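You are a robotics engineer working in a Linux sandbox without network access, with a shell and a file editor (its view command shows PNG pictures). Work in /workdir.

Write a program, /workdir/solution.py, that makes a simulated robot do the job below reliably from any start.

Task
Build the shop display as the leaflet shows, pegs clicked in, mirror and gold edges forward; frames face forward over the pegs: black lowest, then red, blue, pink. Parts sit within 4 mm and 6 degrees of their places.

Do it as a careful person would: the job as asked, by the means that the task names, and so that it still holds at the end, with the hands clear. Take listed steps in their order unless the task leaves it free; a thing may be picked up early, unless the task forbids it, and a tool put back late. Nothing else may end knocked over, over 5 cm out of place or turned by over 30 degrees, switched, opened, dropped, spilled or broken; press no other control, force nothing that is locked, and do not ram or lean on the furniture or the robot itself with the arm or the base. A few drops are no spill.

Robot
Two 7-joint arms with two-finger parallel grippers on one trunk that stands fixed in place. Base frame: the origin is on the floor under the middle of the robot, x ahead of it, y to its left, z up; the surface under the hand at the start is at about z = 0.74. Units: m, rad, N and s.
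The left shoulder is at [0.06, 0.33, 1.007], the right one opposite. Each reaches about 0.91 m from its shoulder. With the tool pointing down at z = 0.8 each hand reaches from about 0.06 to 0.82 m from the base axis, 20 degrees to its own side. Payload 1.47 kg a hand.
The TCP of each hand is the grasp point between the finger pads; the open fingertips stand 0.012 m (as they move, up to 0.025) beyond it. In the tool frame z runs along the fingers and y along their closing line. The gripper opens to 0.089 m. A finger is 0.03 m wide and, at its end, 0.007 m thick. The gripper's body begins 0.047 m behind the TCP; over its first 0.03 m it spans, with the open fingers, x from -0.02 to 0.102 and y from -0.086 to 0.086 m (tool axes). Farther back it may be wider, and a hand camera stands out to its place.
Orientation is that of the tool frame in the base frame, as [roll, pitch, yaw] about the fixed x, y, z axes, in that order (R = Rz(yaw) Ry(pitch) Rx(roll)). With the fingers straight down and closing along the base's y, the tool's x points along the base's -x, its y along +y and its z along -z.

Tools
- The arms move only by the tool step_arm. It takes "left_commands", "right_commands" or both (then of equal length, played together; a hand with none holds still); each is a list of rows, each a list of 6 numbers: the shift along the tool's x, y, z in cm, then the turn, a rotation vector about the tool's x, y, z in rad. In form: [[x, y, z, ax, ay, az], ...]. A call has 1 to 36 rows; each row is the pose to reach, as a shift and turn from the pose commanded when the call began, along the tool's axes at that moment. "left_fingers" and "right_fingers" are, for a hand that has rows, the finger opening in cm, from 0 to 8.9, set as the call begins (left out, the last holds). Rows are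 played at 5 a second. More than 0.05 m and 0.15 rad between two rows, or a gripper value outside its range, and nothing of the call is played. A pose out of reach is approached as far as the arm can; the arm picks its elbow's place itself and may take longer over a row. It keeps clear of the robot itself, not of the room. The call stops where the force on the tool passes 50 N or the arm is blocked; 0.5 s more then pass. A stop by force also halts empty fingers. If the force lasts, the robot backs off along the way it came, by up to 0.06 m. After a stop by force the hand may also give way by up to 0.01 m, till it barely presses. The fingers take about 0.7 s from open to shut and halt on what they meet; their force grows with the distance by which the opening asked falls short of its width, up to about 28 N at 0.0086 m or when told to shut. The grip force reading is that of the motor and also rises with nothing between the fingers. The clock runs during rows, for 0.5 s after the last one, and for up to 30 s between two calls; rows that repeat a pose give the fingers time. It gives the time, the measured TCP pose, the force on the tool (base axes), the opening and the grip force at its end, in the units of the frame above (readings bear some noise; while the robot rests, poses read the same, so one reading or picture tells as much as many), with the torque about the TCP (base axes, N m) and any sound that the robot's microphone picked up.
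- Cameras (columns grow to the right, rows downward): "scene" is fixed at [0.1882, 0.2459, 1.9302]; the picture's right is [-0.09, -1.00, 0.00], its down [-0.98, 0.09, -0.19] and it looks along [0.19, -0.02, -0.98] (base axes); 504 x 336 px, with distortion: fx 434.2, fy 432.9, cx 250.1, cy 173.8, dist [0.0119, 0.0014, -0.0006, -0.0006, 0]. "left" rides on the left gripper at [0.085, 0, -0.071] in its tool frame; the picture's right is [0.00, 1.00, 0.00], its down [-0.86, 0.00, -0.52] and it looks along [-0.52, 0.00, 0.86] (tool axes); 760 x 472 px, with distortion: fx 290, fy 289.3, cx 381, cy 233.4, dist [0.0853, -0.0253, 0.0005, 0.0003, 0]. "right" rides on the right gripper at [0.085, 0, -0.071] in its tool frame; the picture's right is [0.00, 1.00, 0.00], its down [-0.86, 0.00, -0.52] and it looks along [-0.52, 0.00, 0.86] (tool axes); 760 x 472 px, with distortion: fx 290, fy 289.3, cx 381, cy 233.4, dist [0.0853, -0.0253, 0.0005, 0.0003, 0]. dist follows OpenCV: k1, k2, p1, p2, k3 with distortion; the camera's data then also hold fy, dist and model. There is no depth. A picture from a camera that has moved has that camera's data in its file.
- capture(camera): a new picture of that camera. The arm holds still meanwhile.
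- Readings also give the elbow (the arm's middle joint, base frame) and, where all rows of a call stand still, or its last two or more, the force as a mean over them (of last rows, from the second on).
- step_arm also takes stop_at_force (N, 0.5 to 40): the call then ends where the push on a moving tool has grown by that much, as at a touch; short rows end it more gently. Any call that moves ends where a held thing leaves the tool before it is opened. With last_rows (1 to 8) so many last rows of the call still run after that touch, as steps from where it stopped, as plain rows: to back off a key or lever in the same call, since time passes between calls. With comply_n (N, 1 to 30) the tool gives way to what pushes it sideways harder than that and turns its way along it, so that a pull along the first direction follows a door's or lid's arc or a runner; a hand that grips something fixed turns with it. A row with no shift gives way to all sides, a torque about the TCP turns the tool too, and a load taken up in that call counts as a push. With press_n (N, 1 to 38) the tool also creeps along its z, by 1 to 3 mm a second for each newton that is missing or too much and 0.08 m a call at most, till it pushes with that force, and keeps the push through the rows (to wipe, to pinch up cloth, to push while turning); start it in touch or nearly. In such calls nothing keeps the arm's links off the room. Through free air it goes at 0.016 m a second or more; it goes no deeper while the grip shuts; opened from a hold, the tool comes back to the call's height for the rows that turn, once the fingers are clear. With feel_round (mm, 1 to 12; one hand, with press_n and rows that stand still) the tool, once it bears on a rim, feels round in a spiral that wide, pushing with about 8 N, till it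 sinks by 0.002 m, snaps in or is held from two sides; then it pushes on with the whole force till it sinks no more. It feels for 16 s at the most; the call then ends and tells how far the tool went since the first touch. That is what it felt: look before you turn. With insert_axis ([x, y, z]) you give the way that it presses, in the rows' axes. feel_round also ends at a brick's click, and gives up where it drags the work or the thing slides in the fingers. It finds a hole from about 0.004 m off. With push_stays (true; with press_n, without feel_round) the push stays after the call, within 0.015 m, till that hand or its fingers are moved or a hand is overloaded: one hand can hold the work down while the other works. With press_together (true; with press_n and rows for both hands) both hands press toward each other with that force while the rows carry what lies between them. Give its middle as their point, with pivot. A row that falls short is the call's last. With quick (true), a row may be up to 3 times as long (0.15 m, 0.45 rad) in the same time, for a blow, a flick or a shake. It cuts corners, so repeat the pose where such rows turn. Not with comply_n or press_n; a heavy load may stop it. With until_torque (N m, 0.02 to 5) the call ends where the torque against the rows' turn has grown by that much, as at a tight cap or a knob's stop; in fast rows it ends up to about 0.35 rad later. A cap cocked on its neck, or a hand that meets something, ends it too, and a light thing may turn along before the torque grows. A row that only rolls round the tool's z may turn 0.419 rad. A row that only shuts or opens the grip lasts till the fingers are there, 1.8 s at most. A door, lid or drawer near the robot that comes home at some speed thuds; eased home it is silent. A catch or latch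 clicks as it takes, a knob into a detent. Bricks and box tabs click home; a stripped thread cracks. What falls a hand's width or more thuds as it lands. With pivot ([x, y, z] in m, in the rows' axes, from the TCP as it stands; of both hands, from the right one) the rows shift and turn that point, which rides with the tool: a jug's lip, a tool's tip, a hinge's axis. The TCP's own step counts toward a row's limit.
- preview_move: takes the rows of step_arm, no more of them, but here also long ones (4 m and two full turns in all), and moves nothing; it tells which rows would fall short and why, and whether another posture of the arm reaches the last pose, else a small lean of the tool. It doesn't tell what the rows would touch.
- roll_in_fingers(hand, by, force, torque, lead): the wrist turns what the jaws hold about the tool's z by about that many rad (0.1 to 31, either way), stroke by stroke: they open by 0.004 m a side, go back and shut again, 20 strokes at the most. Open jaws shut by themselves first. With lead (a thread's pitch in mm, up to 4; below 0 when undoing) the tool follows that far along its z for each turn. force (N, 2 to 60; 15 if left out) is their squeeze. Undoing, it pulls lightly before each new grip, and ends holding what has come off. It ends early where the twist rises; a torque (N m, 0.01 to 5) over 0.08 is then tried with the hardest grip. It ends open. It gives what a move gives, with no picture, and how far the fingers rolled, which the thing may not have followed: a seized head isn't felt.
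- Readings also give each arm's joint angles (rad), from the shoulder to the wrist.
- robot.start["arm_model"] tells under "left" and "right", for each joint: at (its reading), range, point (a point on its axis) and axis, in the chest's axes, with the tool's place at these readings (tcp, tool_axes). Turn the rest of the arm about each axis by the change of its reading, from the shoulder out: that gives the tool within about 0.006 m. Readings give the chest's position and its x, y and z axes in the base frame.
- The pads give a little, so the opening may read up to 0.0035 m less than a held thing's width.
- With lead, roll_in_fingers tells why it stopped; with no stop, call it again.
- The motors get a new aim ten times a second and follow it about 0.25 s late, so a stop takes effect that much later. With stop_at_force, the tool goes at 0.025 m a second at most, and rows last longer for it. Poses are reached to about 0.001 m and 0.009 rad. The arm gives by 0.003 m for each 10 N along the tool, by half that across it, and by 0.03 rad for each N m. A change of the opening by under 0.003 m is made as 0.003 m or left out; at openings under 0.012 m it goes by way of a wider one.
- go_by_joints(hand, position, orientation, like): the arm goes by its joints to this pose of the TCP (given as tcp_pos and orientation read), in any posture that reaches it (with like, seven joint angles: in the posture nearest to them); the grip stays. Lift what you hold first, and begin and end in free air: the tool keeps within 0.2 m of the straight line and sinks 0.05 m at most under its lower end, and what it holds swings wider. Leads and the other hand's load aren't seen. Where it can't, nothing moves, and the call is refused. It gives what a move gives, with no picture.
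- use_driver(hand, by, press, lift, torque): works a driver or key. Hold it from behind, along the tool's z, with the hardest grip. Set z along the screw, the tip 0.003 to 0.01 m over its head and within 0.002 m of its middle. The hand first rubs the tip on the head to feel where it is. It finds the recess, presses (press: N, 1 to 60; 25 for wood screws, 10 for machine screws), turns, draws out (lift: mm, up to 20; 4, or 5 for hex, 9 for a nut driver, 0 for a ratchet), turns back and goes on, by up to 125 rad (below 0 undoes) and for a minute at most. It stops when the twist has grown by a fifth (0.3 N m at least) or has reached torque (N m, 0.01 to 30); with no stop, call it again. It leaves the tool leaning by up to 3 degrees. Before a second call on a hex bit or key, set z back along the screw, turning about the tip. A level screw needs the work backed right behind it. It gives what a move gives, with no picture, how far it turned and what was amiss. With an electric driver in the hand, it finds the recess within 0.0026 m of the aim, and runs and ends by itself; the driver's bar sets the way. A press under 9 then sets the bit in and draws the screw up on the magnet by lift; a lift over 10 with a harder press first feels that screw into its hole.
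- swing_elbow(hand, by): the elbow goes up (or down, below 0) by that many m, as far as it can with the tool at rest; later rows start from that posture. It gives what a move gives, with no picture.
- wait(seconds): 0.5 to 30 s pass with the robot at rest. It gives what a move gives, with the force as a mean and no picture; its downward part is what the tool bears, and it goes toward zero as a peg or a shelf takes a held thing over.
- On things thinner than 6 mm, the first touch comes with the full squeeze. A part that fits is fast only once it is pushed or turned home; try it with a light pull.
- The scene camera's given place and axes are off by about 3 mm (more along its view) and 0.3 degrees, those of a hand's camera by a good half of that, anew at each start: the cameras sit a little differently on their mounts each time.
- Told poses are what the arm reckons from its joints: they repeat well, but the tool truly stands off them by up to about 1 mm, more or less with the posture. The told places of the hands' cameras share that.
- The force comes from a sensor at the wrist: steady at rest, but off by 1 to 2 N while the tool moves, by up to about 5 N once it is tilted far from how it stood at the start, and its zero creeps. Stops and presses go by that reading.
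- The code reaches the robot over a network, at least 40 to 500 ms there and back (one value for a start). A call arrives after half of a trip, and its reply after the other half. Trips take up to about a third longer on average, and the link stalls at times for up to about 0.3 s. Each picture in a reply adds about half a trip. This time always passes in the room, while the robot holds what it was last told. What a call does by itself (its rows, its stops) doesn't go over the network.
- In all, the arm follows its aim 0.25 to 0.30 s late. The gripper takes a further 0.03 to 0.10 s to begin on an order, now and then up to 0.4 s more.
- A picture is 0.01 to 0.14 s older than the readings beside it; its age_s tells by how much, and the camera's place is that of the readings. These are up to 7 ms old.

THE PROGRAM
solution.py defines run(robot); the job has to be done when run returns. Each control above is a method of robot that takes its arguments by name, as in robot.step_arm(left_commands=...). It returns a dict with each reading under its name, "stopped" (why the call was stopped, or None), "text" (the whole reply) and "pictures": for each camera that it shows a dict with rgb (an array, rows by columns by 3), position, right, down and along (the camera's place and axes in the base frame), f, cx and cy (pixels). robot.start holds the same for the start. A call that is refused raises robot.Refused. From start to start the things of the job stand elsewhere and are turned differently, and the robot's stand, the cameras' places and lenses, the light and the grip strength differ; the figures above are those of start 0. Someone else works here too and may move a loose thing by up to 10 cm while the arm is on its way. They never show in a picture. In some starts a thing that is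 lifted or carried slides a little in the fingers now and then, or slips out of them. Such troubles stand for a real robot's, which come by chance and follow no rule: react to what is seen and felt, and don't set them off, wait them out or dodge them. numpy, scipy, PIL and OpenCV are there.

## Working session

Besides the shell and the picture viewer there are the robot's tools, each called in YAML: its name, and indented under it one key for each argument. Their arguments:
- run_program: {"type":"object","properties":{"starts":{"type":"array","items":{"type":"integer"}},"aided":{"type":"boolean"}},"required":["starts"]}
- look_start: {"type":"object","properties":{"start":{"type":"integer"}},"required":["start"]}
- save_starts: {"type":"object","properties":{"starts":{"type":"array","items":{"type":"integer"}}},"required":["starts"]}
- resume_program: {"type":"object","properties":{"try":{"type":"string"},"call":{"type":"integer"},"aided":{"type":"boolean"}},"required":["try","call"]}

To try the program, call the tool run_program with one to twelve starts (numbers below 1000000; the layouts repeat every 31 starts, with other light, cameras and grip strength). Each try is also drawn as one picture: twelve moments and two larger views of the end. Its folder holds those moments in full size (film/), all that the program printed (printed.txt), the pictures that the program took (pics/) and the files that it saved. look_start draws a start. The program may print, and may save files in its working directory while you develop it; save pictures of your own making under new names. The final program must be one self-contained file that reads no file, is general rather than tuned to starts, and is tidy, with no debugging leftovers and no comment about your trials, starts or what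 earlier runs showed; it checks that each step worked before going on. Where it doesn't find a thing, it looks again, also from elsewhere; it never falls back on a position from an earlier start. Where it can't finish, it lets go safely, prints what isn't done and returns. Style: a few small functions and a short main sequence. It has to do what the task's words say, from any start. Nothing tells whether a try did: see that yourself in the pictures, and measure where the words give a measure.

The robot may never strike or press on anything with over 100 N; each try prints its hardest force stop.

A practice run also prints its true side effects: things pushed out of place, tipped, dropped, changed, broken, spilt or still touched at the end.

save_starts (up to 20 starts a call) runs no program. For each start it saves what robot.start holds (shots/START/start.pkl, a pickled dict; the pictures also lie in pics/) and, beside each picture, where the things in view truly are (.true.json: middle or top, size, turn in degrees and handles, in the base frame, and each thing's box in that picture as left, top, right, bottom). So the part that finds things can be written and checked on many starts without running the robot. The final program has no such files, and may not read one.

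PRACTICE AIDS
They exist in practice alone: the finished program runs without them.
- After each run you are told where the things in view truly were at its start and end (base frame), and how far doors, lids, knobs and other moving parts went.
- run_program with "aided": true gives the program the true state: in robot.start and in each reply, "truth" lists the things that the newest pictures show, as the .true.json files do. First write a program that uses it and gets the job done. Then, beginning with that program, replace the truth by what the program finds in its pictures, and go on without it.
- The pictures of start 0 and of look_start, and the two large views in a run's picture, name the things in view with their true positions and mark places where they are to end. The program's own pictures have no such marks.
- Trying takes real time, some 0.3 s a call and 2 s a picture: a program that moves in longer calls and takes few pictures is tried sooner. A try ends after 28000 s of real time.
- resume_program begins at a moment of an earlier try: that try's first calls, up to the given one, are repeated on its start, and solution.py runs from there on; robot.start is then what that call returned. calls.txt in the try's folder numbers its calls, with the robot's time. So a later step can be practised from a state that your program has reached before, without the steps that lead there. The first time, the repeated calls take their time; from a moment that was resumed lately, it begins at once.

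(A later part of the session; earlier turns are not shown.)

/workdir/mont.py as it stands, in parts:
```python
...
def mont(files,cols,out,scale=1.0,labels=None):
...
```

```bash
cd /workdir; for s in 17 1 15; do echo "=== $s"; grep -v "^survey" runs/009_start$s/log.txt | tail -n +9 | sed -e 's/ q \[[^]]*\]//' -e 's/ M \[[^]]*\]//' -e 's/\["stopped.*//' | cut -c1-260 | grep -v "^jump"; done; python3 -c "
import json
for t in json.load(open('shots/9/pics/000_scene.true.json')):
    print(t)
" | head -30
```

```text
=== 17
 left t=24.7 err [-0.5  0.9  0.1] F [-0.1  0.1  0.1] w 0.0196 None []
look left [ 0.5175 -0.0591  0.8997] [([0.518, -0.06, 0.763], 1.0, 0)]
 left t=26.2 err [ 0.2 -0.6 -0.3] F [-0.2  0.   0.4] w 0.02 None []
look left [ 0.5182 -0.0606  0.8393] [([0.518, -0.06, 0.763], 1.0, 0)]
at left t=28.3 err [-0.2  0.3  0. ] F [0.  0.  0.2] w 0.02 None []
grip left 0.0 0.004 25.5 [0.  0.  0.3] []
look left [ 0.5177 -0.0601  0.7896] [([0.517, -0.06, 0.763], 1.0, 0)]
 left t=33.1 err [-0.2  0.6 -0.6] F [-0.1  0.  -0.1] w 0.004 None []
 left t=38.3 err [ 0.7  0.7 -0.6] F [0.  0.1 0. ] w 0.004 None []
look left [0.3477 0.1507 0.879 ] [([0.347, 0.151, 0.853], -90.0, 0)]
 left t=39.7 err [ 0.2 -0.1  0.9] F [-0.3  0.  -0.2] w 0.004 None []
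 left t=40.7 err [ 0.2  0.  -0.2] F [ 0.  -0.1  0. ] w 0.004 None []
look left [0.3472 0.15   0.8094] [([0.347, 0.15, 0.783], -90.0, 0)]
insert left t=44.0 err [0.6 0.  7.7] F [0.2 0.6 0.8] w 0.004 stopped in row 11 (left hand): the force on the tool changed by as much as was asked; the commanded pose now lies on the row's line, as far along as the tool got 
feel [-0.     -0.0014  0.0035] [-1.4 -1.8  1. ] ['the left tool went since the first touch: [-0.0009, -0.0014, -0.0002]', 'stopped in row 5 (left hand): it sank and bears again, or is held from two sides; the commanded pose is now the measured one']
look left [0.347  0.1486 0.7931] [([0.346, 0.148, 0.767], -91.0, 0)]
grip left 0.02 0.02 0.2 [0.1 0.  0.1] []
 left t=55.0 err [-0.2  0.5  0.6] F [ 0.2 -0.1  0.2] w 0.02 None []
look left [0.3468 0.1505 0.8702] [([0.346, 0.148, 0.767], -91.0, 0)]
 left t=57.0 err [ 1.  -0.7 -0.1] F [0.2 0.1 0.2] w 0.02 None []
 left t=63.4 err [-22.3  10.1  25.7] F [ 0.2 -0.2  0.4] w 0.03 None ['left hand out of reach, approached as far as the arm can: row 6 (row 6: the arm is stretched; short by 0.035 m and 0.0 rad)']
look left [0.6997 0.0321 0.9186] [([0.722, 0.022, 0.76], -80.0, 0)]
 left t=65.0 err [-15.6   6.3  57.8] F [0.  0.  0.3] w 0.03 None ['left hand out of reach, approached as far as the arm can: row 2 (row 2: the arm is stretched; short by 0.03 m and 0.0 rad)']
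look left [0.7064 0.0283 0.8907] [([0.722, 0.022, 0.76], -80.0, 0)]
at left t=67.2 err [-6.4  3.3 32.7] F [0.1 0.1 0.2] w 0.03 None ['left hand out of reach, approached as far as the arm can: row 6 (row 6: the arm is stretched; short by 0.007 m and 0.0 rad)']
grip left 0.0 0.0 22.3 [0.  0.  0.3] []
look left [0.7157 0.0253 0.8157] [([0.722, 0.022, 0.76], -80.0, 0)]
 left t=70.3 err [  -6.9    3.5 -212.9] F [ 0.  -0.1  0. ] w 0.0 None ['left hand out of reach, approached as far as the arm can: row 1 (row 1: the arm is stretched; short by 0.025 m and 0.0 rad)']
 left t=77.8 err [-0.1 -0.1  0.7] F [0.1 0.  0.4] w 0.0 None []
look left [0.5159 0.0119 0.9756] [([0.722, 0.022, 0.76], -80.0, 0)]
 left t=79.4 err [-0.5  0.2 -1.4] F [0.  0.1 0. ] w 0.0 None []
 left t=80.3 err [-0.1 -0.2  0.9] F [ 0.  -0.2  0.1] w 0.0 None []
look left [0.5159 0.0118 0.9058] [([0.722, 0.022, 0.76], -80.0, 0)]
insert left t=83.8 err [-0.1 -0.5 -0.6] F [0.2 0.  0.2] w 0.0 None []
look left [0.5159 0.0115 0.8823] [([0.722, 0.022, 0.76], -80.0, 0)]
grip left 0.03 0.03 0.1 [0.1 0.2 0.2] []
 left t=87.2 err [-0.4  0.3 -0.8] F [ 0.1  0.  -0.3] w 0.03 None []
look left [0.5156 0.0123 0.9661] [([0.722, 0.022, 0.76], -80.0, 0)]
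 left t=88.7 err [-0.3  0.2  0.8] F [0.1 0.  0. ] w 0.03 None []
=== 1
 left t=21.9 err [-0.4  0.7 -0.4] F [0.4 0.  0.5] w 0.07 None []
look left [0.5945 0.1236 0.8289] [([0.479, 0.133, 0.75], -95.0, 0)]
hook left t=23.6 err [0.3 0.3 0.4] F [0.2 0.1 0.5] w 0.07 None []
pull left t=25.3 err [1.  0.  1.1] F [2.3 0.2 2.4] w 0.07 None []
pull left t=27.0 err [ 7.9 -2.   8. ] F [13.2 -1.6  9.9] w 0.0704 None []
pull left t=29.1 err [ 6.3 -2.3  9.1] F [20.6 -1.7 19.5] w 0.0707 None []
look left [0.5364 0.1262 0.7784] [([0.406, 0.176, 0.749], -95.0, 1)]
 left t=31.2 err [-12.4   2.4 -18. ] F [0.4 0.2 0.2] w 0.07 None []
look left [0.529  0.1282 0.8204] [([0.395, 0.178, 0.749], -96.0, 1)]
=== 15
 left t=25.1 err [-2.2  2.7 -1.4] F [-0.2  0.1  0.7] w 0.0396 None []
look left [0.8248 0.6496 0.8304] [([0.591, 0.66, 0.754], -93.0, 0), ([0.669, 0.656, 0.754], -93.0, 0), ([0.747, 0.651, 0.754], -93.0, 0), ([0.825, 0.647, 0.754], -93.0, 0)]
hook left t=27.0 err [ 2.   1.4 12.7] F [-2.4 -0.9 11.1] w 0.04 None []
pull left t=28.5 err [ 4.6  2.4 12.4] F [ 4.4  1.  20.6] w 0.04 None []
pull left t=30.8 err [ 3.2  4.3 13.3] F [-0.3  1.2  3. ] w 0.0348 stopped in row 4 (left hand): the arm was blocked; the commanded pose is now the measured one ['stops so far: 1', 'stopped in row 4 (left hand): the arm was blocked; the commanded pose is now th
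pull left t=32.3 err [ 2.6  3.1 12.5] F [ 2.4  1.6 13.6] w 0.0408 None ['stops so far: 1']
look left [0.8046 0.6513 0.7843] [([0.591, 0.66, 0.754], -93.0, 0), ([0.669, 0.656, 0.754], -93.0, 0), ([0.74, 0.652, 0.754], -93.0, 0), ([0.788, 0.652, 0.754], -93.0, 0)]
 left t=34.6 err [ -2.3  -3.5 -15.5] F [-0.6  0.4  0.7] w 0.0404 None ['stops so far: 1']
look left [0.8073 0.6475 0.8288] [([0.591, 0.66, 0.754], -93.0, 0), ([0.669, 0.656, 0.754], -93.0, 0), ([0.737, 0.651, 0.754], -93.0, 0), ([0.785, 0.649, 0.754], -93.0, 0)]
time_s
things
```

```bash
cd /workdir; for s in 6; do echo "=== $s"; grep -v "^survey" runs/009_start$s/log.txt | tail -n +9 | sed -e 's/ q \[[^]]*\]//' -e 's/ M \[[^]]*\]//' -e 's/\["stopped.*//' | cut -c1-230 | grep -v "^jump" | grep -v "^ right"; done;  for s in 3 10 27; do echo "=== $s"; grep -v "^survey" runs/009_start$s/log.txt | tail -n +9 | sed -e 's/ M \[[^]]*\]//' -e 's/\["stopped.*//' | cut -c1-230 | grep -v "^jump" | grep -v "^ right" | tail -n 7; done
```

```text
=== 6
look right [ 0.5168 -0.161   0.89  ] [([0.427, -0.15, 0.763], 81.0, 0), ([0.215, -0.109, 0.763], -96.0, 0), ([0.517, -0.16, 0.763], -81.0, 0), ([0.278, -0.149, 0.763], -109.0, 0)]
look right [ 0.5167 -0.1592  0.8297] [([0.427, -0.15, 0.763], 81.0, 0), ([0.215, -0.109, 0.763], -96.0, 0), ([0.517, -0.16, 0.763], -81.0, 0), ([0.278, -0.149, 0.763], -109.0, 0)]
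at right t=23.4 err [ 0.  -0.9  0.7] F [-0.1  0.   0.1] w 0.05 None []
grip right 0.0 0.0248 28.1 [0.9 0.1 1.8] []
look right [ 0.5172 -0.1609  0.7912] [([0.427, -0.15, 0.763], 81.0, 0), ([0.215, -0.109, 0.763], -96.0, 0), ([0.513, -0.16, 0.764], -79.0, 2), ([0.278, -0.149, 0.763], -109.0, 0)]
look right [ 0.5157 -0.16    0.8291] [([0.427, -0.15, 0.763], 81.0, 0), ([0.215, -0.109, 0.763], -96.0, 0), ([0.512, -0.159, 0.802], -79.0, 2), ([0.278, -0.149, 0.763], -109.0, 0)]
grip right 0.04 0.0399 0.0 [0.  0.1 0.2] []
look right [ 0.5171 -0.1597  0.8599] [([0.427, -0.15, 0.763], 81.0, 0), ([0.215, -0.109, 0.763], -96.0, 0), ([0.514, -0.158, 0.763], -79.0, 0), ([0.278, -0.149, 0.763], -109.0, 0)]
look right [ 0.5202 -0.1939  0.889 ] [([0.427, -0.15, 0.763], 81.0, 0), ([0.215, -0.109, 0.763], -96.0, 0), ([0.514, -0.158, 0.763], -79.0, 0), ([0.278, -0.149, 0.763], -109.0, 0)]
look right [ 0.5214 -0.1918  0.8294] [([0.427, -0.15, 0.763], 81.0, 0), ([0.215, -0.109, 0.763], -96.0, 0), ([0.514, -0.158, 0.763], -79.0, 0), ([0.278, -0.149, 0.763], -109.0, 0)]
at right t=38.7 err [ 0.3 -0.1  0.1] F [0.1 0.2 0. ] w 0.05 None []
grip right 0.0 0.0196 27.7 [0.1 0.3 0. ] []
look right [ 0.5208 -0.1922  0.7903] [([0.427, -0.15, 0.763], 81.0, 0), ([0.215, -0.109, 0.763], -96.0, 0), ([0.511, -0.159, 0.766], -79.0, 1), ([0.278, -0.149, 0.763], -109.0, 0)]
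look right [ 0.5198 -0.1929  0.8304] [([0.427, -0.15, 0.763], 81.0, 0), ([0.215, -0.109, 0.763], -96.0, 0), ([0.51, -0.159, 0.806], -79.0, 1), ([0.278, -0.149, 0.763], -109.0, 0)]
grip right 0.04 0.0399 0.1 [-0.1  0.   0.1] []
look right [ 0.5207 -0.1929  0.8607] [([0.427, -0.15, 0.763], 81.0, 0), ([0.215, -0.109, 0.763], -96.0, 0), ([0.512, -0.159, 0.763], -78.0, 0), ([0.278, -0.149, 0.763], -109.0, 0)]
look right [ 0.5044 -0.1232  0.8902] [([0.427, -0.15, 0.763], 81.0, 0), ([0.215, -0.109, 0.763], -96.0, 0), ([0.512, -0.159, 0.763], -78.0, 0), ([0.278, -0.149, 0.763], -109.0, 0)]
look right [ 0.5053 -0.1255  0.8303] [([0.427, -0.15, 0.763], 81.0, 0), ([0.215, -0.109, 0.763], -96.0, 0), ([0.512, -0.159, 0.763], -78.0, 0), ([0.278, -0.149, 0.763], -109.0, 0)]
at right t=54.7 err [-0.2 -0.  -0.8] F [ 0.  -0.2 -0.1] w 0.05 None []
grip right 0.0 0.0264 28.1 [0.1 0.  0.1] []
look right [ 0.504  -0.1241  0.79  ] [([0.427, -0.15, 0.763], 81.0, 0), ([0.215, -0.109, 0.763], -96.0, 0), ([0.508, -0.16, 0.766], -71.0, 4), ([0.278, -0.149, 0.763], -109.0, 0)]
look right [ 0.5051 -0.1251  0.8298] [([0.427, -0.15, 0.763], 81.0, 0), ([0.215, -0.109, 0.763], -96.0, 0), ([0.509, -0.161, 0.805], -72.0, 4), ([0.278, -0.149, 0.763], -109.0, 0)]
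grip right 0.04 0.0405 0.1 [-0.1  0.1  0.1] []
look right [ 0.5047 -0.1251  0.8602] [([0.427, -0.15, 0.763], 81.0, 0), ([0.215, -0.109, 0.763], -96.0, 0), ([0.508, -0.16, 0.763], -75.0, 0), ([0.278, -0.149, 0.763], -109.0, 0)]
look right [ 0.5415 -0.2845  0.8546] [([0.427, -0.15, 0.763], 81.0, 0), ([0.215, -0.109, 0.763], -96.0, 0), ([0.508, -0.16, 0.763], -75.0, 0), ([0.278, -0.149, 0.763], -109.0, 0)]
look right [ 0.5301 -0.2446  0.8127] [([0.427, -0.15, 0.763], 81.0, 0), ([0.215, -0.109, 0.763], -96.0, 0), ([0.508, -0.16, 0.763], -75.0, 0), ([0.278, -0.149, 0.763], -109.0, 0)]
at right t=70.1 err [0.2 1.  0.1] F [-0.1 -0.3  0.5] w 0.0503 None []
grip right 0.0 0.0163 27.8 [ 0.1 -0.2  0.4] []
look right [ 0.5233 -0.2155  0.7856] [([0.427, -0.15, 0.763], 81.0, 0), ([0.215, -0.109, 0.763], -96.0, 0), ([0.506, -0.16, 0.764], -75.0, 2), ([0.278, -0.149, 0.763], -109.0, 0)]
look right [ 0.5224 -0.2167  0.8257] [([0.427, -0.15, 0.763], 81.0, 0), ([0.215, -0.109, 0.763], -96.0, 0), ([0.505, -0.161, 0.804], -75.0, 2), ([0.278, -0.149, 0.763], -109.0, 0)]
grip right 0.04 0.0399 0.0 [ 0.3 -0.3  0.5] []
look right [ 0.5225 -0.2165  0.8546] [([0.427, -0.15, 0.763], 81.0, 0), ([0.215, -0.109, 0.763], -96.0, 0), ([0.506, -0.161, 0.763], -76.0, 0), ([0.278, -0.149, 0.763], -109.0, 0)]
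=== 3
look right [ 0.8081 -0.0887  0.8224] [([0.445, -0.13, 0.763], -68.0, 0), ([0.523, -0.231, 0.763], -91.0, 0), ([0.856, -0.095, 0.763], -97.0, 0), ([0.573, -0.204, 0.763], -106.0, 0)]
at right t=27.9 err [ 0.1 -0.2 -0.3] F [0.6 0.5 1.4] w 0.0403 q [ 0.47  1.17 -0.26  1.04 -0.33  0.35 -0.73] None []
grip right 0.0 0.006 27.6 [0.  0.2 5.2] []
look right [ 0.8404 -0.0927  0.7873] [([0.445, -0.13, 0.763], -68.0, 0), ([0.523, -0.231, 0.763], -91.0, 0), ([0.866, -0.096, 0.762], -96.0, 40), ([0.573, -0.204, 0.763], -106.0, 0)]
look right [ 0.8091 -0.09    0.8112] [([0.445, -0.13, 0.763], -68.0, 0), ([0.523, -0.231, 0.763], -91.0, 0), ([0.835, -0.093, 0.785], -96.0, 41), ([0.573, -0.204, 0.763], -106.0, 0)]
look right [0.4198 0.0008 1.0001] [([0.445, -0.13, 0.763], -68.0, 0), ([0.523, -0.231, 0.763], -91.0, 0), ([0.424, 0.0, 0.964], -97.0, 1), ([0.573, -0.204, 0.763], -106.0, 0)]
look left [0.3893 0.109  1.068 ] [([0.445, -0.13, 0.763], -68.0, 0), ([0.523, -0.231, 0.763], -91.0, 0), ([0.424, 0.0, 0.964], -97.0, 1), ([0.573, -0.204, 0.763], -106.0, 0)]
=== 10
look right [ 0.8039 -0.0308  0.8126] [([0.861, -0.028, 0.76], -87.0, 0)]
at right t=28.4 err [-0.3  0.4  0.2] F [-0.4 -0.2 -0.4] w 0.0403 q [ 0.4   1.25 -0.09  0.93 -0.96  0.22 -0.35] None []
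grip right 0.0 0.0136 27.5 [-3.1 -1.4  6.5] []
look right [ 0.843  -0.0282  0.7881] [([0.869, -0.027, 0.76], -87.0, 32)]
look right [ 0.8112 -0.0308  0.8047] [([0.838, -0.03, 0.777], -87.0, 37)]
look right [ 0.4199 -0.0004  0.9997] [([0.417, -0.001, 0.961], -87.0, 12)]
look left [0.3901 0.1088 1.0685] [([0.417, -0.001, 0.96], -87.0, 12)]
=== 27
look right [0.7312 0.0051 0.8254] [([0.767, 0.005, 0.76], 89.0, 0)]
at right t=31.8 err [-0.6  1.3  1. ] F [-0.1 -0.3  0.3] w 0.0403 q [ 0.7   1.06 -0.34  1.16  0.05  0.53 -1.  ] None []
grip right 0.0 0.0119 28.3 [-3.  -0.7  4.8] []
look right [0.7553 0.0058 0.784 ] [([0.768, 0.006, 0.76], 89.0, 28)]
look right [0.7256 0.0057 0.8104] [([0.738, 0.006, 0.787], 89.0, 28)]
look right [ 0.4196 -0.0007  0.9994] [([0.42, 0.0, 0.969], 89.0, 0)]
look left [0.3899 0.1088 1.0678] [([0.42, 0.0, 0.969], 89.0, 0)]
```

```bash
cd /workdir; ls runs/009_start7 runs/009_start7/pics | head -40; cat mont.py geo.py; python3 -c "
import json
for t in json.load(open('shots/9/pics/000_scene.true.json'))['things']:
    print(t)
" | cut -c1-260; python3 -c "
from mont import mont
import glob
f=sorted(glob.glob('runs/009_start7/pics/*.png'))
print(f)
import cv2
im=[cv2.imread(x)[::-1,::-1] for x in f if 'scene' not in x][2:10]
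mont(im,2,'view/a.png',0.9,None)
"
```

```text
runs/009_start7:
calls.txt
film
film.png
log.txt
pics
printed.txt
solution.py

runs/009_start7/pics:
000_left.json
000_left.png
000_right.json
000_right.png
000_scene.json
000_scene.png
002_left.json
002_left.png
003_right.json
003_right.png
006_left.json
006_left.png
007_right.json
007_right.png
009_left.json
009_left.png
010_right.json
010_right.png
013_left.json
013_left.png
014_right.json
014_right.png
020_right.json
020_right.png
027_left.json
027_left.png
033_right.json
033_right.png
039_right.json
039_right.png
import sys,cv2,numpy as np
def mont(files,cols,out,scale=1.0,labels=None):
    ims=[cv2.imread(f) if isinstance(f,str) else f for f in files]
    if scale!=1: ims=[cv2.resize(i,None,fx=scale,fy=scale,interpolation=cv2.INTER_AREA if scale<1 else cv2.INTER_CUBIC) for i in ims]
    h=max(i.shape[0] for i in ims);w=max(i.shape[1] for i in ims)
    rows=(len(ims)+cols-1)//cols
    M=np.zeros((rows*h,cols*w,3),np.uint8)
    for k,i in enumerate(ims):
        i=i.copy()
        if labels: cv2.putText(i,str(labels[k]),(4,18),0,0.6,(0,255,255),2)
        M[k//cols*h:k//cols*h+i.shape[0],k%cols*w:k%cols*w+i.shape[1]]=i
    cv2.imwrite(out,M)
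import numpy as np, cv2, json, pickle
def loadpic(base):
    d=json.load(open(base+'.json')); d={k:(np.array(v) if isinstance(v,list) else v) for k,v in d.items()}
    d['rgb']=cv2.imread(base+'.png')[:,:,::-1].copy(); return d
def K(p): return np.array([[p['f'],0,p['cx']],[0,p['fy'],p['cy']],[0,0,1.]])
def Rc(p): return np.array([p['right'],p['down'],p['along']]).T
def rays(p,uv):
    n=cv2.undistortPoints(np.array(uv,float).reshape(-1,1,2),K(p),np.array(p['dist'],float)).reshape(-1,2)
    return np.c_[n,np.ones(len(n))]@Rc(p).T
def onz(p,uv,z):
    r=rays(p,uv); return p['position']+r*((z-p['position'][2])/r[:,2:3])
def proj(p,X):
    c=(np.array(X,float).reshape(-1,3)-p['position'])@Rc(p)
    return cv2.projectPoints(c,np.zeros(3),np.zeros(3),K(p),np.array(p['dist'],float))[0].reshape(-1,2)
def tri(pics,uvs):
    A=np.zeros((3,3));b=np.zeros(3)
    for p,uv in zip(pics,uvs):
        r=rays(p,[uv])[0]; r/=np.linalg.norm(r); M=np.eye(3)-np.outer(r,r); A+=M; b+=M@p['position']
    return np.linalg.solve(A,b)
{'name': 'display plinth', 'centre': [0.502, 0.213, 0.75], 'size': [0.196, 0.256, 0.02], 'yaw': -90.0, 'tilt': 0, 'foot_top_z': [0.74, 0.76], 'box': [234, 149, 345, 225]}
{'name': 'stepped side panel', 'centre': [0.587, 0.424, 0.819], 'size': [0.222, 0.005, 0.15], 'yaw': 0.0, 'tilt': 0, 'foot_top_z': [0.744, 0.894], 'box': [183, 133, 232, 216]}
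{'name': 'stepped side panel', 'centre': [0.587, 0.376, 0.819], 'size': [0.222, 0.005, 0.15], 'yaw': 0.0, 'tilt': 0, 'foot_top_z': [0.744, 0.894], 'box': [198, 128, 248, 209]}
{'name': 'display shelf', 'centre': [0.366, 0.57, 0.754], 'size': [0.18, 0.048, 0.005], 'yaw': -85.0, 'tilt': 0, 'foot_top_z': [0.752, 0.757], 'box': [160, 246, 242, 305]}
{'name': 'display frame', 'centre': [0.54, -0.188, 0.763], 'size': [0.137, 0.013, 0.047], 'yaw': -73.0, 'tilt': 0, 'foot_top_z': [0.74, 0.787], 'box': [361, 119, 379, 142]}
{'name': 'display shelf', 'centre': [0.444, 0.577, 0.754], 'size': [0.18, 0.048, 0.005], 'yaw': -85.0, 'tilt': 0, 'foot_top_z': [0.752, 0.757], 'box': [142, 227, 221, 281]}
{'name': 'display frame', 'centre': [0.362, -0.163, 0.763], 'size': [0.137, 0.013, 0.047], 'yaw': -126.0, 'tilt': 0, 'foot_top_z': [0.74, 0.787], 'box': [389, 151, 434, 164]}
{'name': 'display shelf', 'centre': [0.522, 0.583, 0.754], 'size': [0.18, 0.048, 0.005], 'yaw': -85.0, 'tilt': 0, 'foot_top_z': [0.752, 0.757], 'box': [126, 211, 202, 258]}
{'name': 'display frame', 'centre': [0.65, -0.191, 0.763], 'size': [0.137, 0.013, 0.047], 'yaw': -117.0, 'tilt': 0, 'foot_top_z': [0.74, 0.787], 'box': [328, 111, 365, 124]}
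{'name': 'display shelf', 'centre': [0.599, 0.59, 0.754], 'size': [0.18, 0.048, 0.005], 'yaw': -85.0, 'tilt': 0, 'foot_top_z': [0.752, 0.757], 'box': [112, 196, 185, 240]}
{'name': 'display frame', 'centre': [0.438, -0.17, 0.763], 'size': [0.137, 0.013, 0.047], 'yaw': -85.0, 'tilt': 0, 'foot_top_z': [0.74, 0.787], 'box': [379, 134, 405, 156]}
{'name': 'mirror panel', 'centre': [0.527, 0.036, 0.8], 'size': [0.18, 0.004, 0.112], 'yaw': -2.0, 'tilt': 0, 'foot_top_z': [0.744, 0.856], 'box': [306, 119, 353, 170]}
{'name': 'header sign', 'centre': [0.75, -0.084, 0.76], 'size': [0.15, 0.012, 0.04], 'yaw': 55.0, 'tilt': 0, 'foot_top_z': [0.74, 0.78], 'box': [285, 110, 327, 122]}
{'name': 'name plate', 'centre': [0.524, -0.036, 0.763], 'size': [0.1, 0.004, 0.034], 'yaw': -2.0, 'tilt': 0, 'foot_top_z': [0.746, 0.78], 'box': [351, 147, 356, 157]}
{'name': 'nose peg', 'centre': [0.308, 0.095, 0.746], 'size': [0.013, 0.013, 0.021], 'yaw': -95.0, 'tilt': 90, 'foot_top_z': [0.74, 0.753], 'box': [365, 201, 372, 206]}
{'name': 'nose peg', 'centre': [0.338, 0.15, 0.746], 'size': [0.013, 0.013, 0.021], 'yaw': -23.0, 'tilt': 90, 'foot_top_z': [0.74, 0.753], 'box': [342, 202, 348, 209]}
['runs/009_start7/pics/000_left.png', 'runs/009_start7/pics/000_right.png', 'runs/009_start7/pics/000_scene.png', 'runs/009_start7/pics/002_left.png', 'runs/009_start7/pics/003_right.png', 'runs/009_start7/pics/006_left.png', 'runs/009_start7/pics/007_right.png', 'runs/009_start7/pics/009_left.png', 'runs/009_start7/pics/010_right.png', 'runs/009_start7/pics/013_left.png', 'runs/009_start7/pics/014_right.png', 'runs/009_start7/pics/020_right.png', 'runs/009_start7/pics/027_left.png', 'runs/009_start7/pics/033_right.png', 'runs/009_start7/pics/039_right.png', 'runs/009_start7/pics/046_right.png', 'runs/009_start7/pics/052_right.png']
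```

View /workdir/view/a.png

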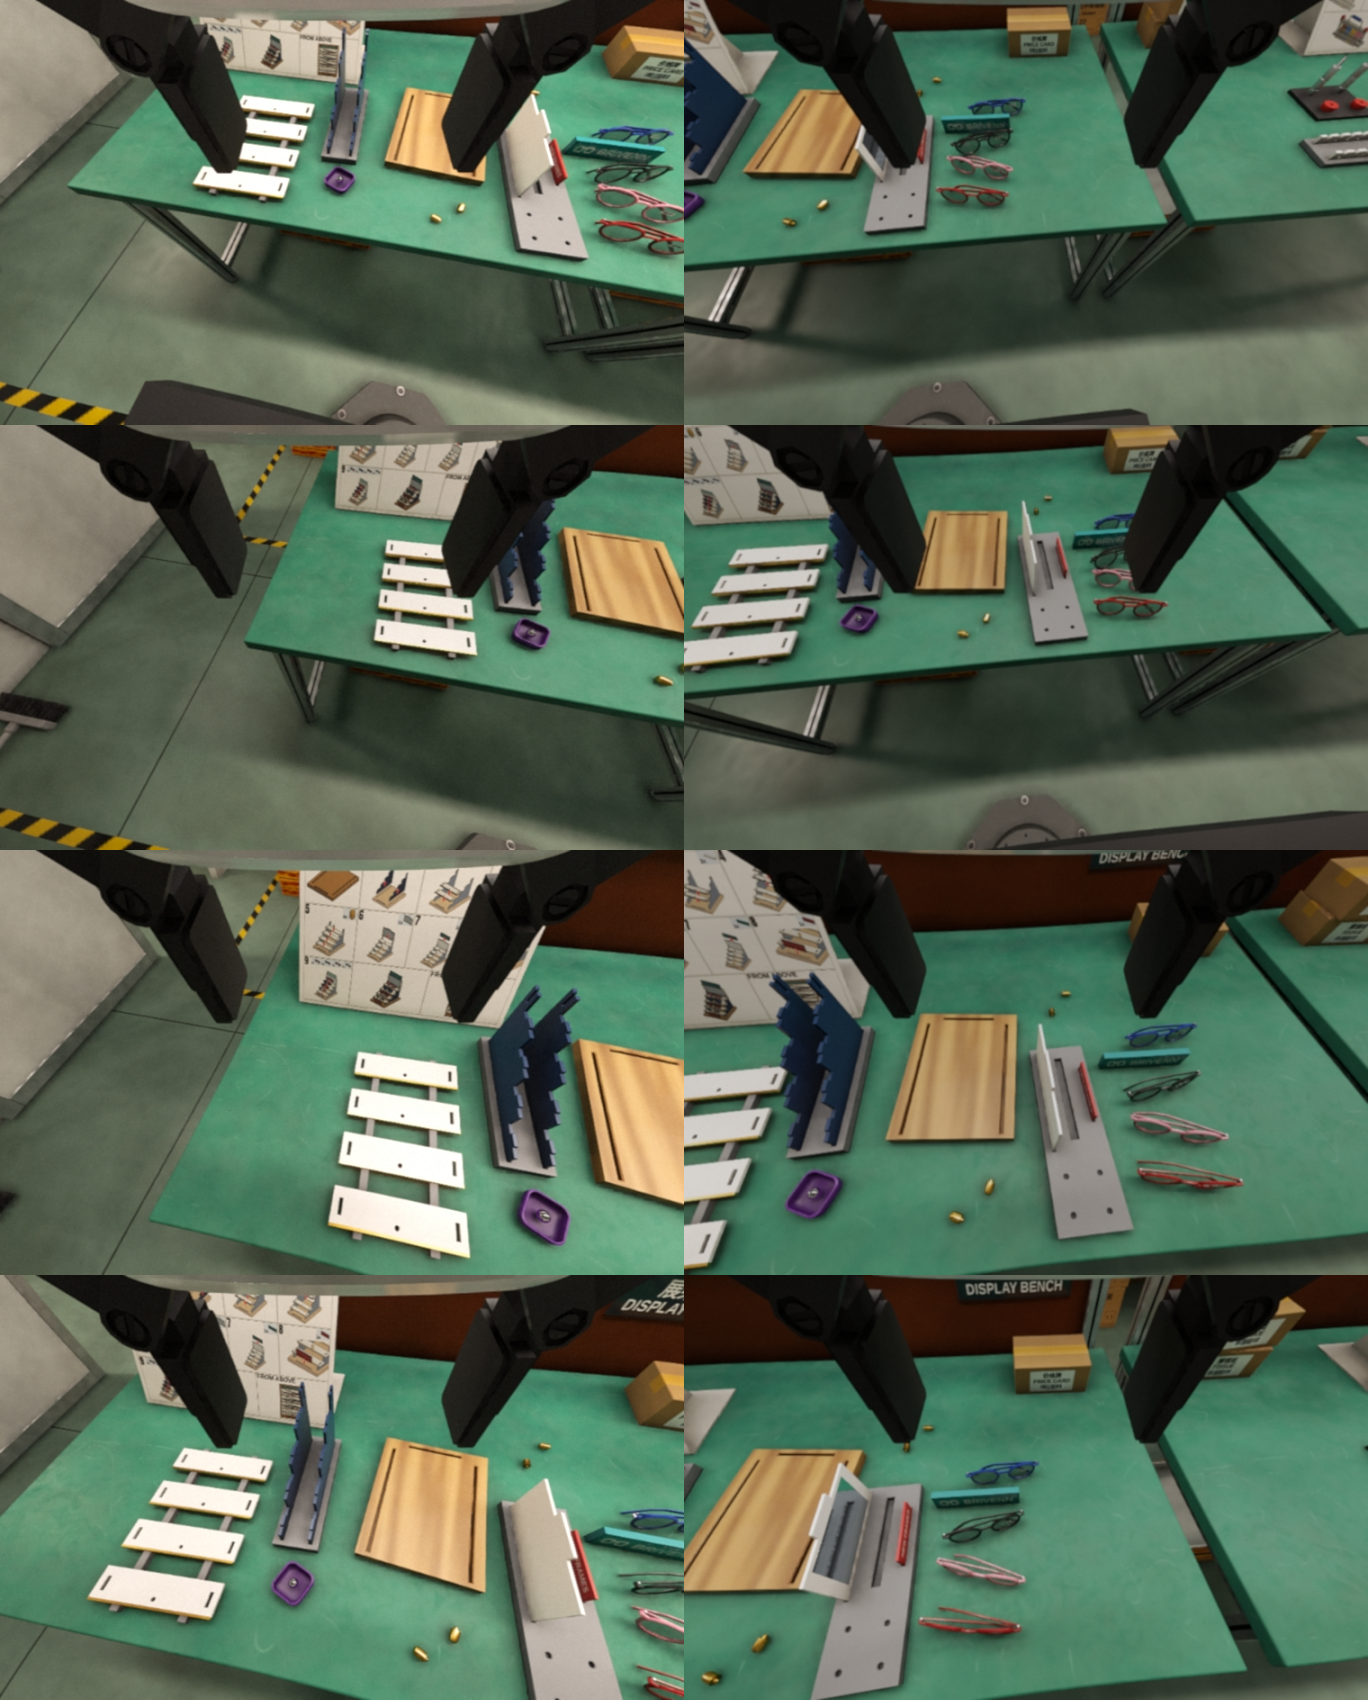

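View /workdir/runs/009_start1/film.png

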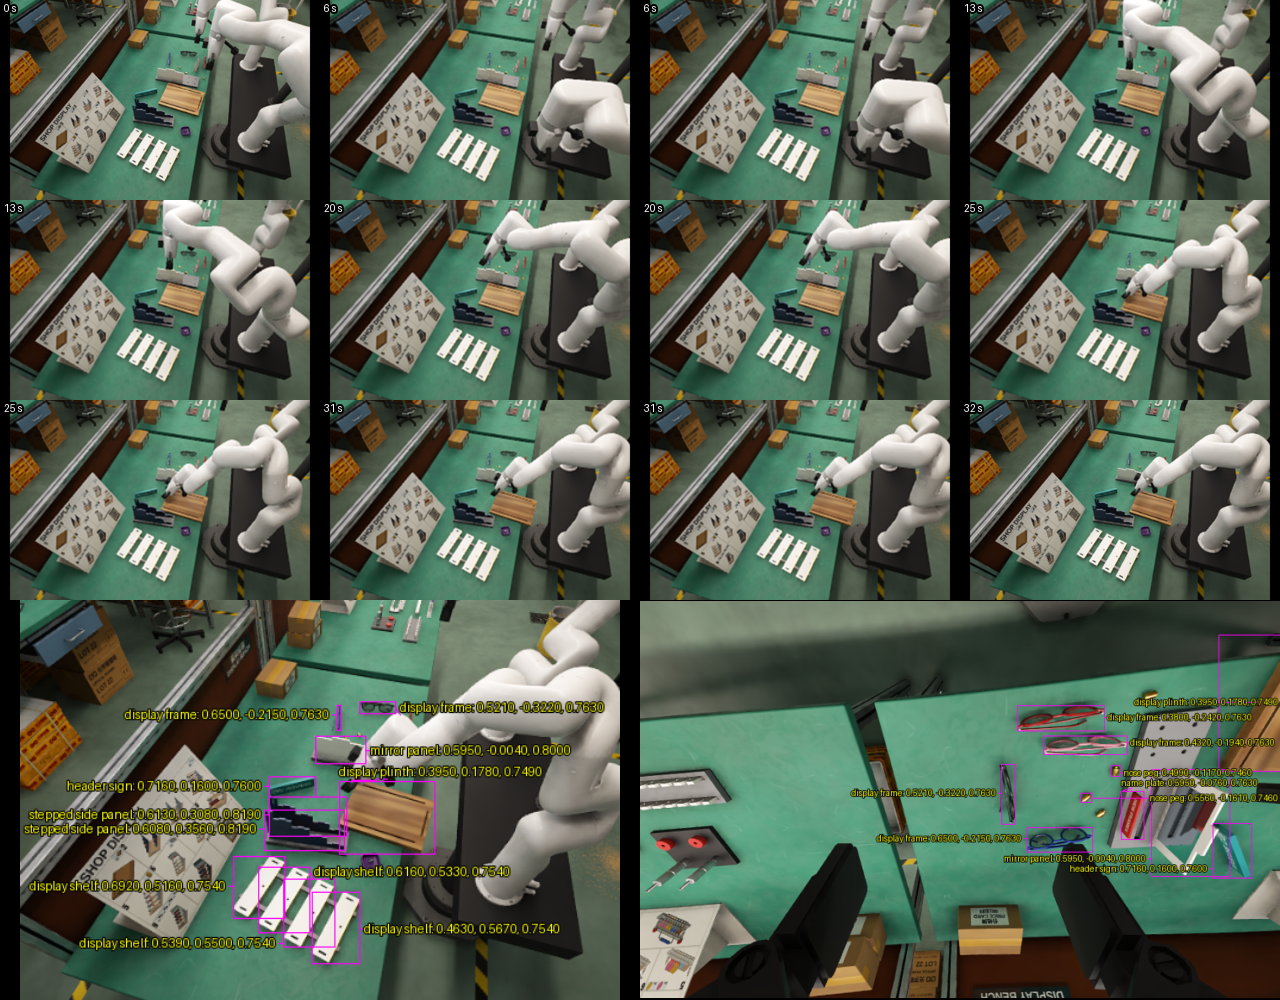

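```bash
cd /workdir; ls runs/009_start1/film runs/009_start1/pics; cat runs/009_start1/calls.txt | tail -15 | cut -c1-200; cat runs/009_start1/printed.txt | tail; python3 -c "
from mont import mont
import glob,cv2
f=sorted(glob.glob('runs/009_start1/pics/*left.png'))[-3:]
im=[cv2.imread(x)[::-1,::-1] for x in f]
g=sorted(glob.glob('runs/009_start1/film/*'))
print(g)
im+=[cv2.resize(cv2.imread(x),(760,472)) for x in (g[6],g[7],g[9])]
mont(im,3,'view/a.png',0.8,None)
"
```

```text
runs/009_start1/film:
00_0s.png
01_6s.png
02_6s.png
03_13s.png
04_13s.png
05_20s.png
06_20s.png
07_25s.png
08_25s.png
09_31s.png
10_31s.png
11_32s.png

runs/009_start1/pics:
000_left.json
000_left.png
000_right.json
000_right.png
000_scene.json
000_scene.png
002_left.json
002_left.png
003_right.json
003_right.png
006_left.json
006_left.png
007_right.json
007_right.png
009_left.json
009_left.png
010_right.json
010_right.png
013_left.json
013_left.png
014_right.json
014_right.png
019_left.json
019_left.png
025_left.json
025_left.png
028_left.json
028_left.png
9 9.4 s capture
10 12.9 s step_arm
11 13.1 s capture
12 13.4 s capture
13 16.9 s step_arm
14 20.0 s go_by_joints
15 21.9 s step_arm
16 22.0 s capture
17 23.6 s step_arm
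18 25.3 s step_arm
19 27.0 s step_arm
20 29.1 s step_arm
21 29.3 s capture
22 31.2 s step_arm
23 31.4 s capture
['runs/009_start1/film/00_0s.png', 'runs/009_start1/film/01_6s.png', 'runs/009_start1/film/02_6s.png', 'runs/009_start1/film/03_13s.png', 'runs/009_start1/film/04_13s.png', 'runs/009_start1/film/05_20s.png', 'runs/009_start1/film/06_20s.png', 'runs/009_start1/film/07_25s.png', 'runs/009_start1/film/08_25s.png', 'runs/009_start1/film/09_31s.png', 'runs/009_start1/film/10_31s.png', 'runs/009_start1/film/11_32s.png']
```

View /workdir/view/a.png

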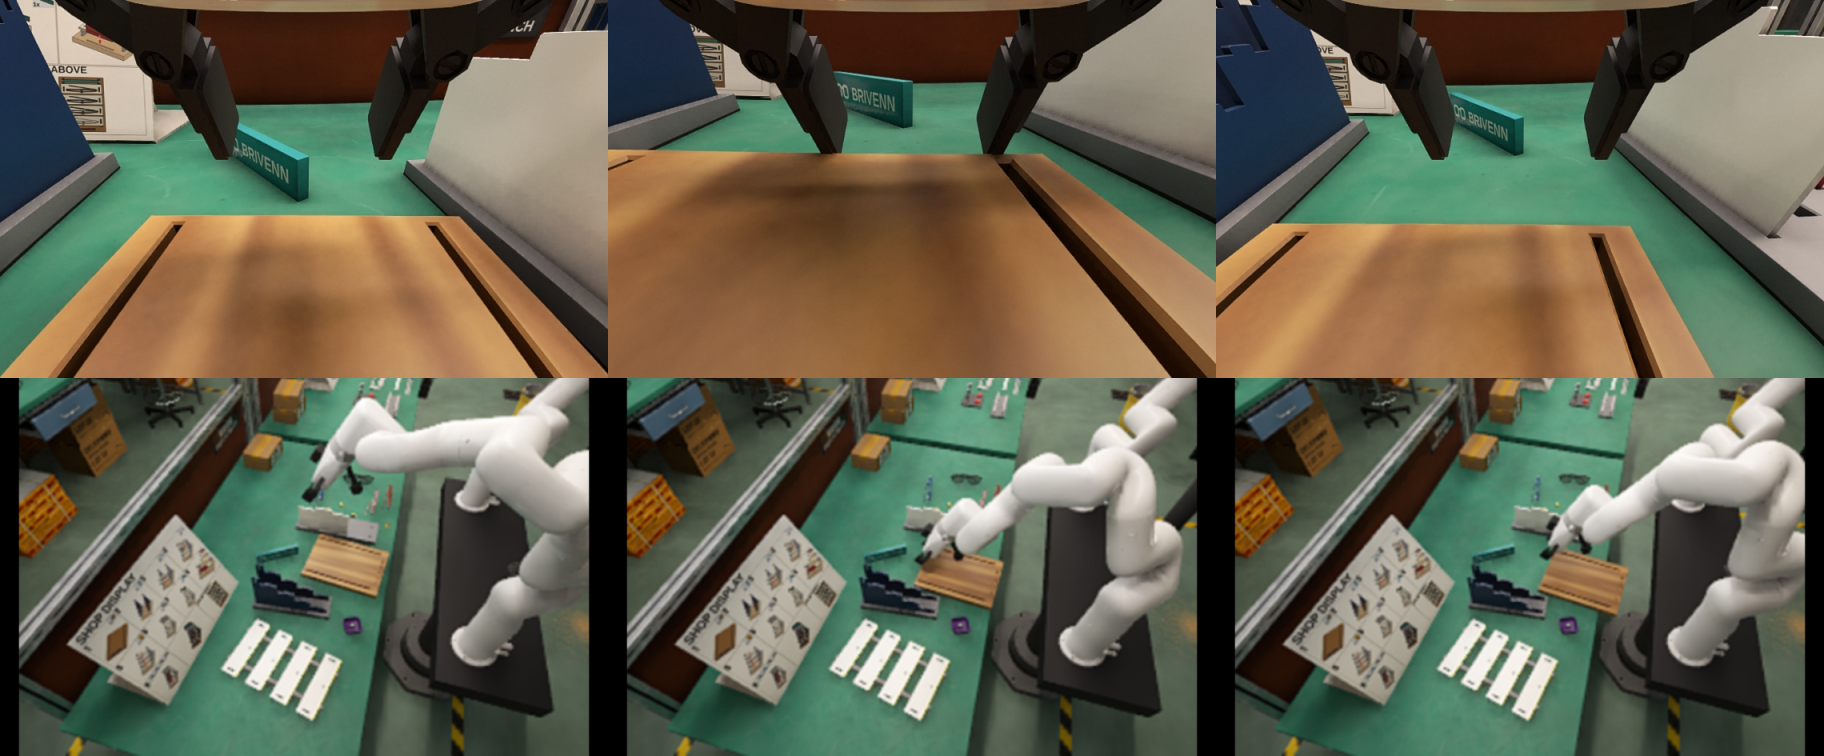

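```bash
cd /workdir; ls runs/004_start6/pics | grep png; ls view | head -80; cat ortho.py; python3 -c "
from mont import mont
import glob,cv2
f=sorted(glob.glob('runs/004_start6/pics/*left.png'))
im=[cv2.imread(x)[::-1,::-1] for x in f]
mont(im,4,'view/a.png',0.5,[x[-12:] for x in f])
"
```

```text
000_left.png
000_right.png
000_scene.png
002_left.png
004_left.png
007_left.png
009_left.png
011_left.png
a.png
m1.png
m2.png
m3.png
from geo import *
def ortho(p,x0,x1,y0,y1,z,res):
    xs=np.arange(x1,x0,-res); ys=np.arange(y1,y0,-res)
    X,Y=np.meshgrid(xs,ys,indexing='ij'); P=np.stack([X,Y,np.full_like(X,z)],-1).reshape(-1,3)
    c=(P-p['position'])@Rc(p); n=c[:,:2]/c[:,2:]; r2=(n**2).sum(1); k=p['dist']
    f=1+k[0]*r2+k[1]*r2**2
    u=n[:,0]*f*p['f']+p['cx']; v=n[:,1]*f*p['fy']+p['cy']; u[(c[:,2]<0.01)|(r2>2.4)]=-9
    return cv2.remap(p['rgb'][:,:,::-1].copy(),u.reshape(X.shape).astype('f4'),v.reshape(X.shape).astype('f4'),cv2.INTER_CUBIC)
def plane(p,o,ex,ey,u0,u1,v0,v1,res,grid=0.01):
    us=np.arange(u0,u1,res); vs=np.arange(v1,v0,-res)
    U,V=np.meshgrid(us,vs); P=(np.array(o)+U[...,None]*np.array(ex)+V[...,None]*np.array(ey)).reshape(-1,3)
    c=(P-p['position'])@Rc(p); n=c[:,:2]/c[:,2:]; r2=(n**2).sum(1); k=p['dist']
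    f=1+k[0]*r2+k[1]*r2**2
    x,y=n.T
    u=(x*f+2*k[2]*x*y+k[3]*(r2+2*x*x))*p['f']+p['cx']; v=(y*f+k[2]*(r2+2*y*y)+2*k[3]*x*y)*p['fy']+p['cy']; u[(c[:,2]<0.01)|(r2>2.4)]=-9
    im=cv2.remap(p['rgb'][:,:,::-1].copy(),u.reshape(U.shape).astype('f4'),v.reshape(U.shape).astype('f4'),cv2.INTER_CUBIC)
    if grid:
        for a in np.arange(np.ceil(u0/grid),u1/grid):
            x=int(round((a*grid-u0)/res)); cv2.line(im,(x,0),(x,8),(0,255,255),1); cv2.putText(im,f'{a*grid*1000:.0f}',(x-10,20),0,0.35,(0,255,255),1)
            for b in np.arange(np.ceil(v0/grid),v1/grid):
                y=int(round((v1-b*grid)/res)); cv2.drawMarker(im,(x,y),(0,0,255),cv2.MARKER_CROSS,4,1)
        for b in np.arange(np.ceil(v0/grid),v1/grid):
            y=int(round((v1-b*grid)/res)); cv2.putText(im,f'{b*grid*1000:.0f}',(0,y+4),0,0.35,(0,255,255),1)
    return im
```

View /workdir/view/a.png

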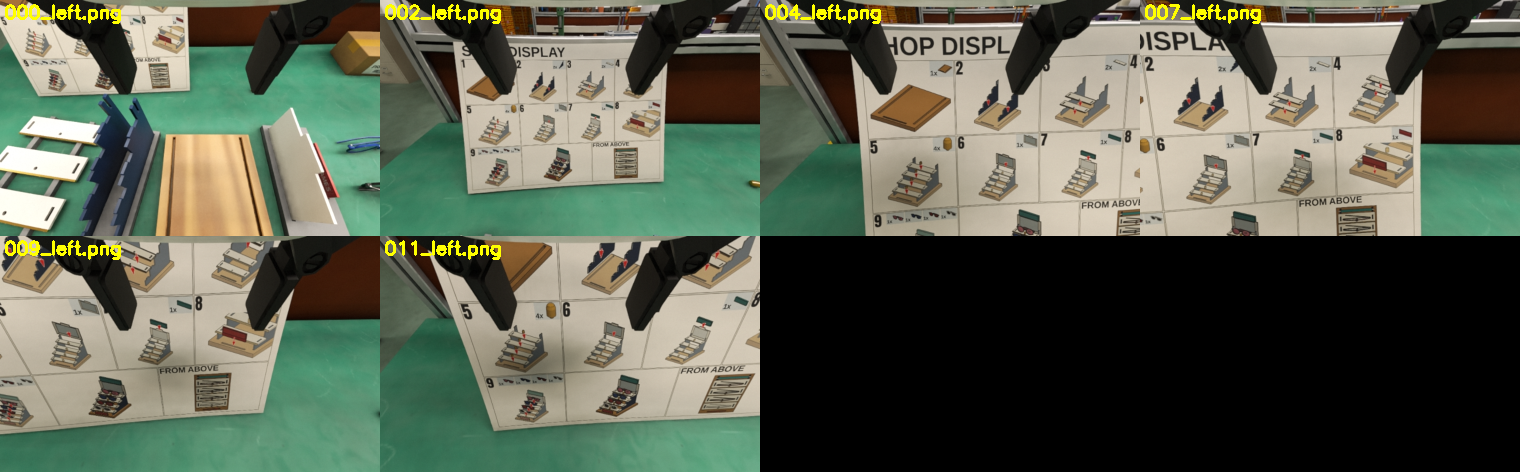

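View /workdir/start0/pics/000_scene.png

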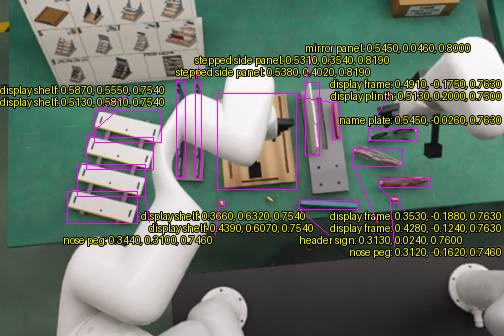

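```bash
cd /workdir; python3 -c "
import cv2,numpy as np
a=cv2.imread('runs/004_start6/pics/009_left.png')[::-1,::-1]
b=a[262:362,370:480]; c=a[268:372,165:275]
o=np.hstack([cv2.resize(b,(880,800),interpolation=cv2.INTER_CUBIC),cv2.resize(c,(846,800),interpolation=cv2.INTER_CUBIC)])
cv2.imwrite('view/a.png',o)
import json
print(json.load(open('runs/004_start6/pics/009_left.json')))
"; ls runs/005_start6/pics | grep png | tr '\n' ' '
```

```text
{'position': [0.6335, 0.3584, 0.9949], 'right': [0.0005, 1.0, 0.0002], 'down': [0.819, -0.0006, 0.5739], 'along': [0.5739, -0.0, -0.819], 'f': 290.0, 'cx': 381.0, 'cy': 233.4, 'fy': 289.3, 'dist': [0.0853, -0.0253, 0.0005, 0.0003, 0], 'model': 'radial', 'age_s': 0.041}
000_left.png 000_right.png 000_scene.png 003_left.png 008_left.png 013_left.png 017_left.png 022_left.png 027_left.png 032_left.png 036_left.png 041_left.png 046_left.png 052_right.png 055_right.png 060_right.png 065_right.png 070_right.png 075_right.png 080_right.png 
```

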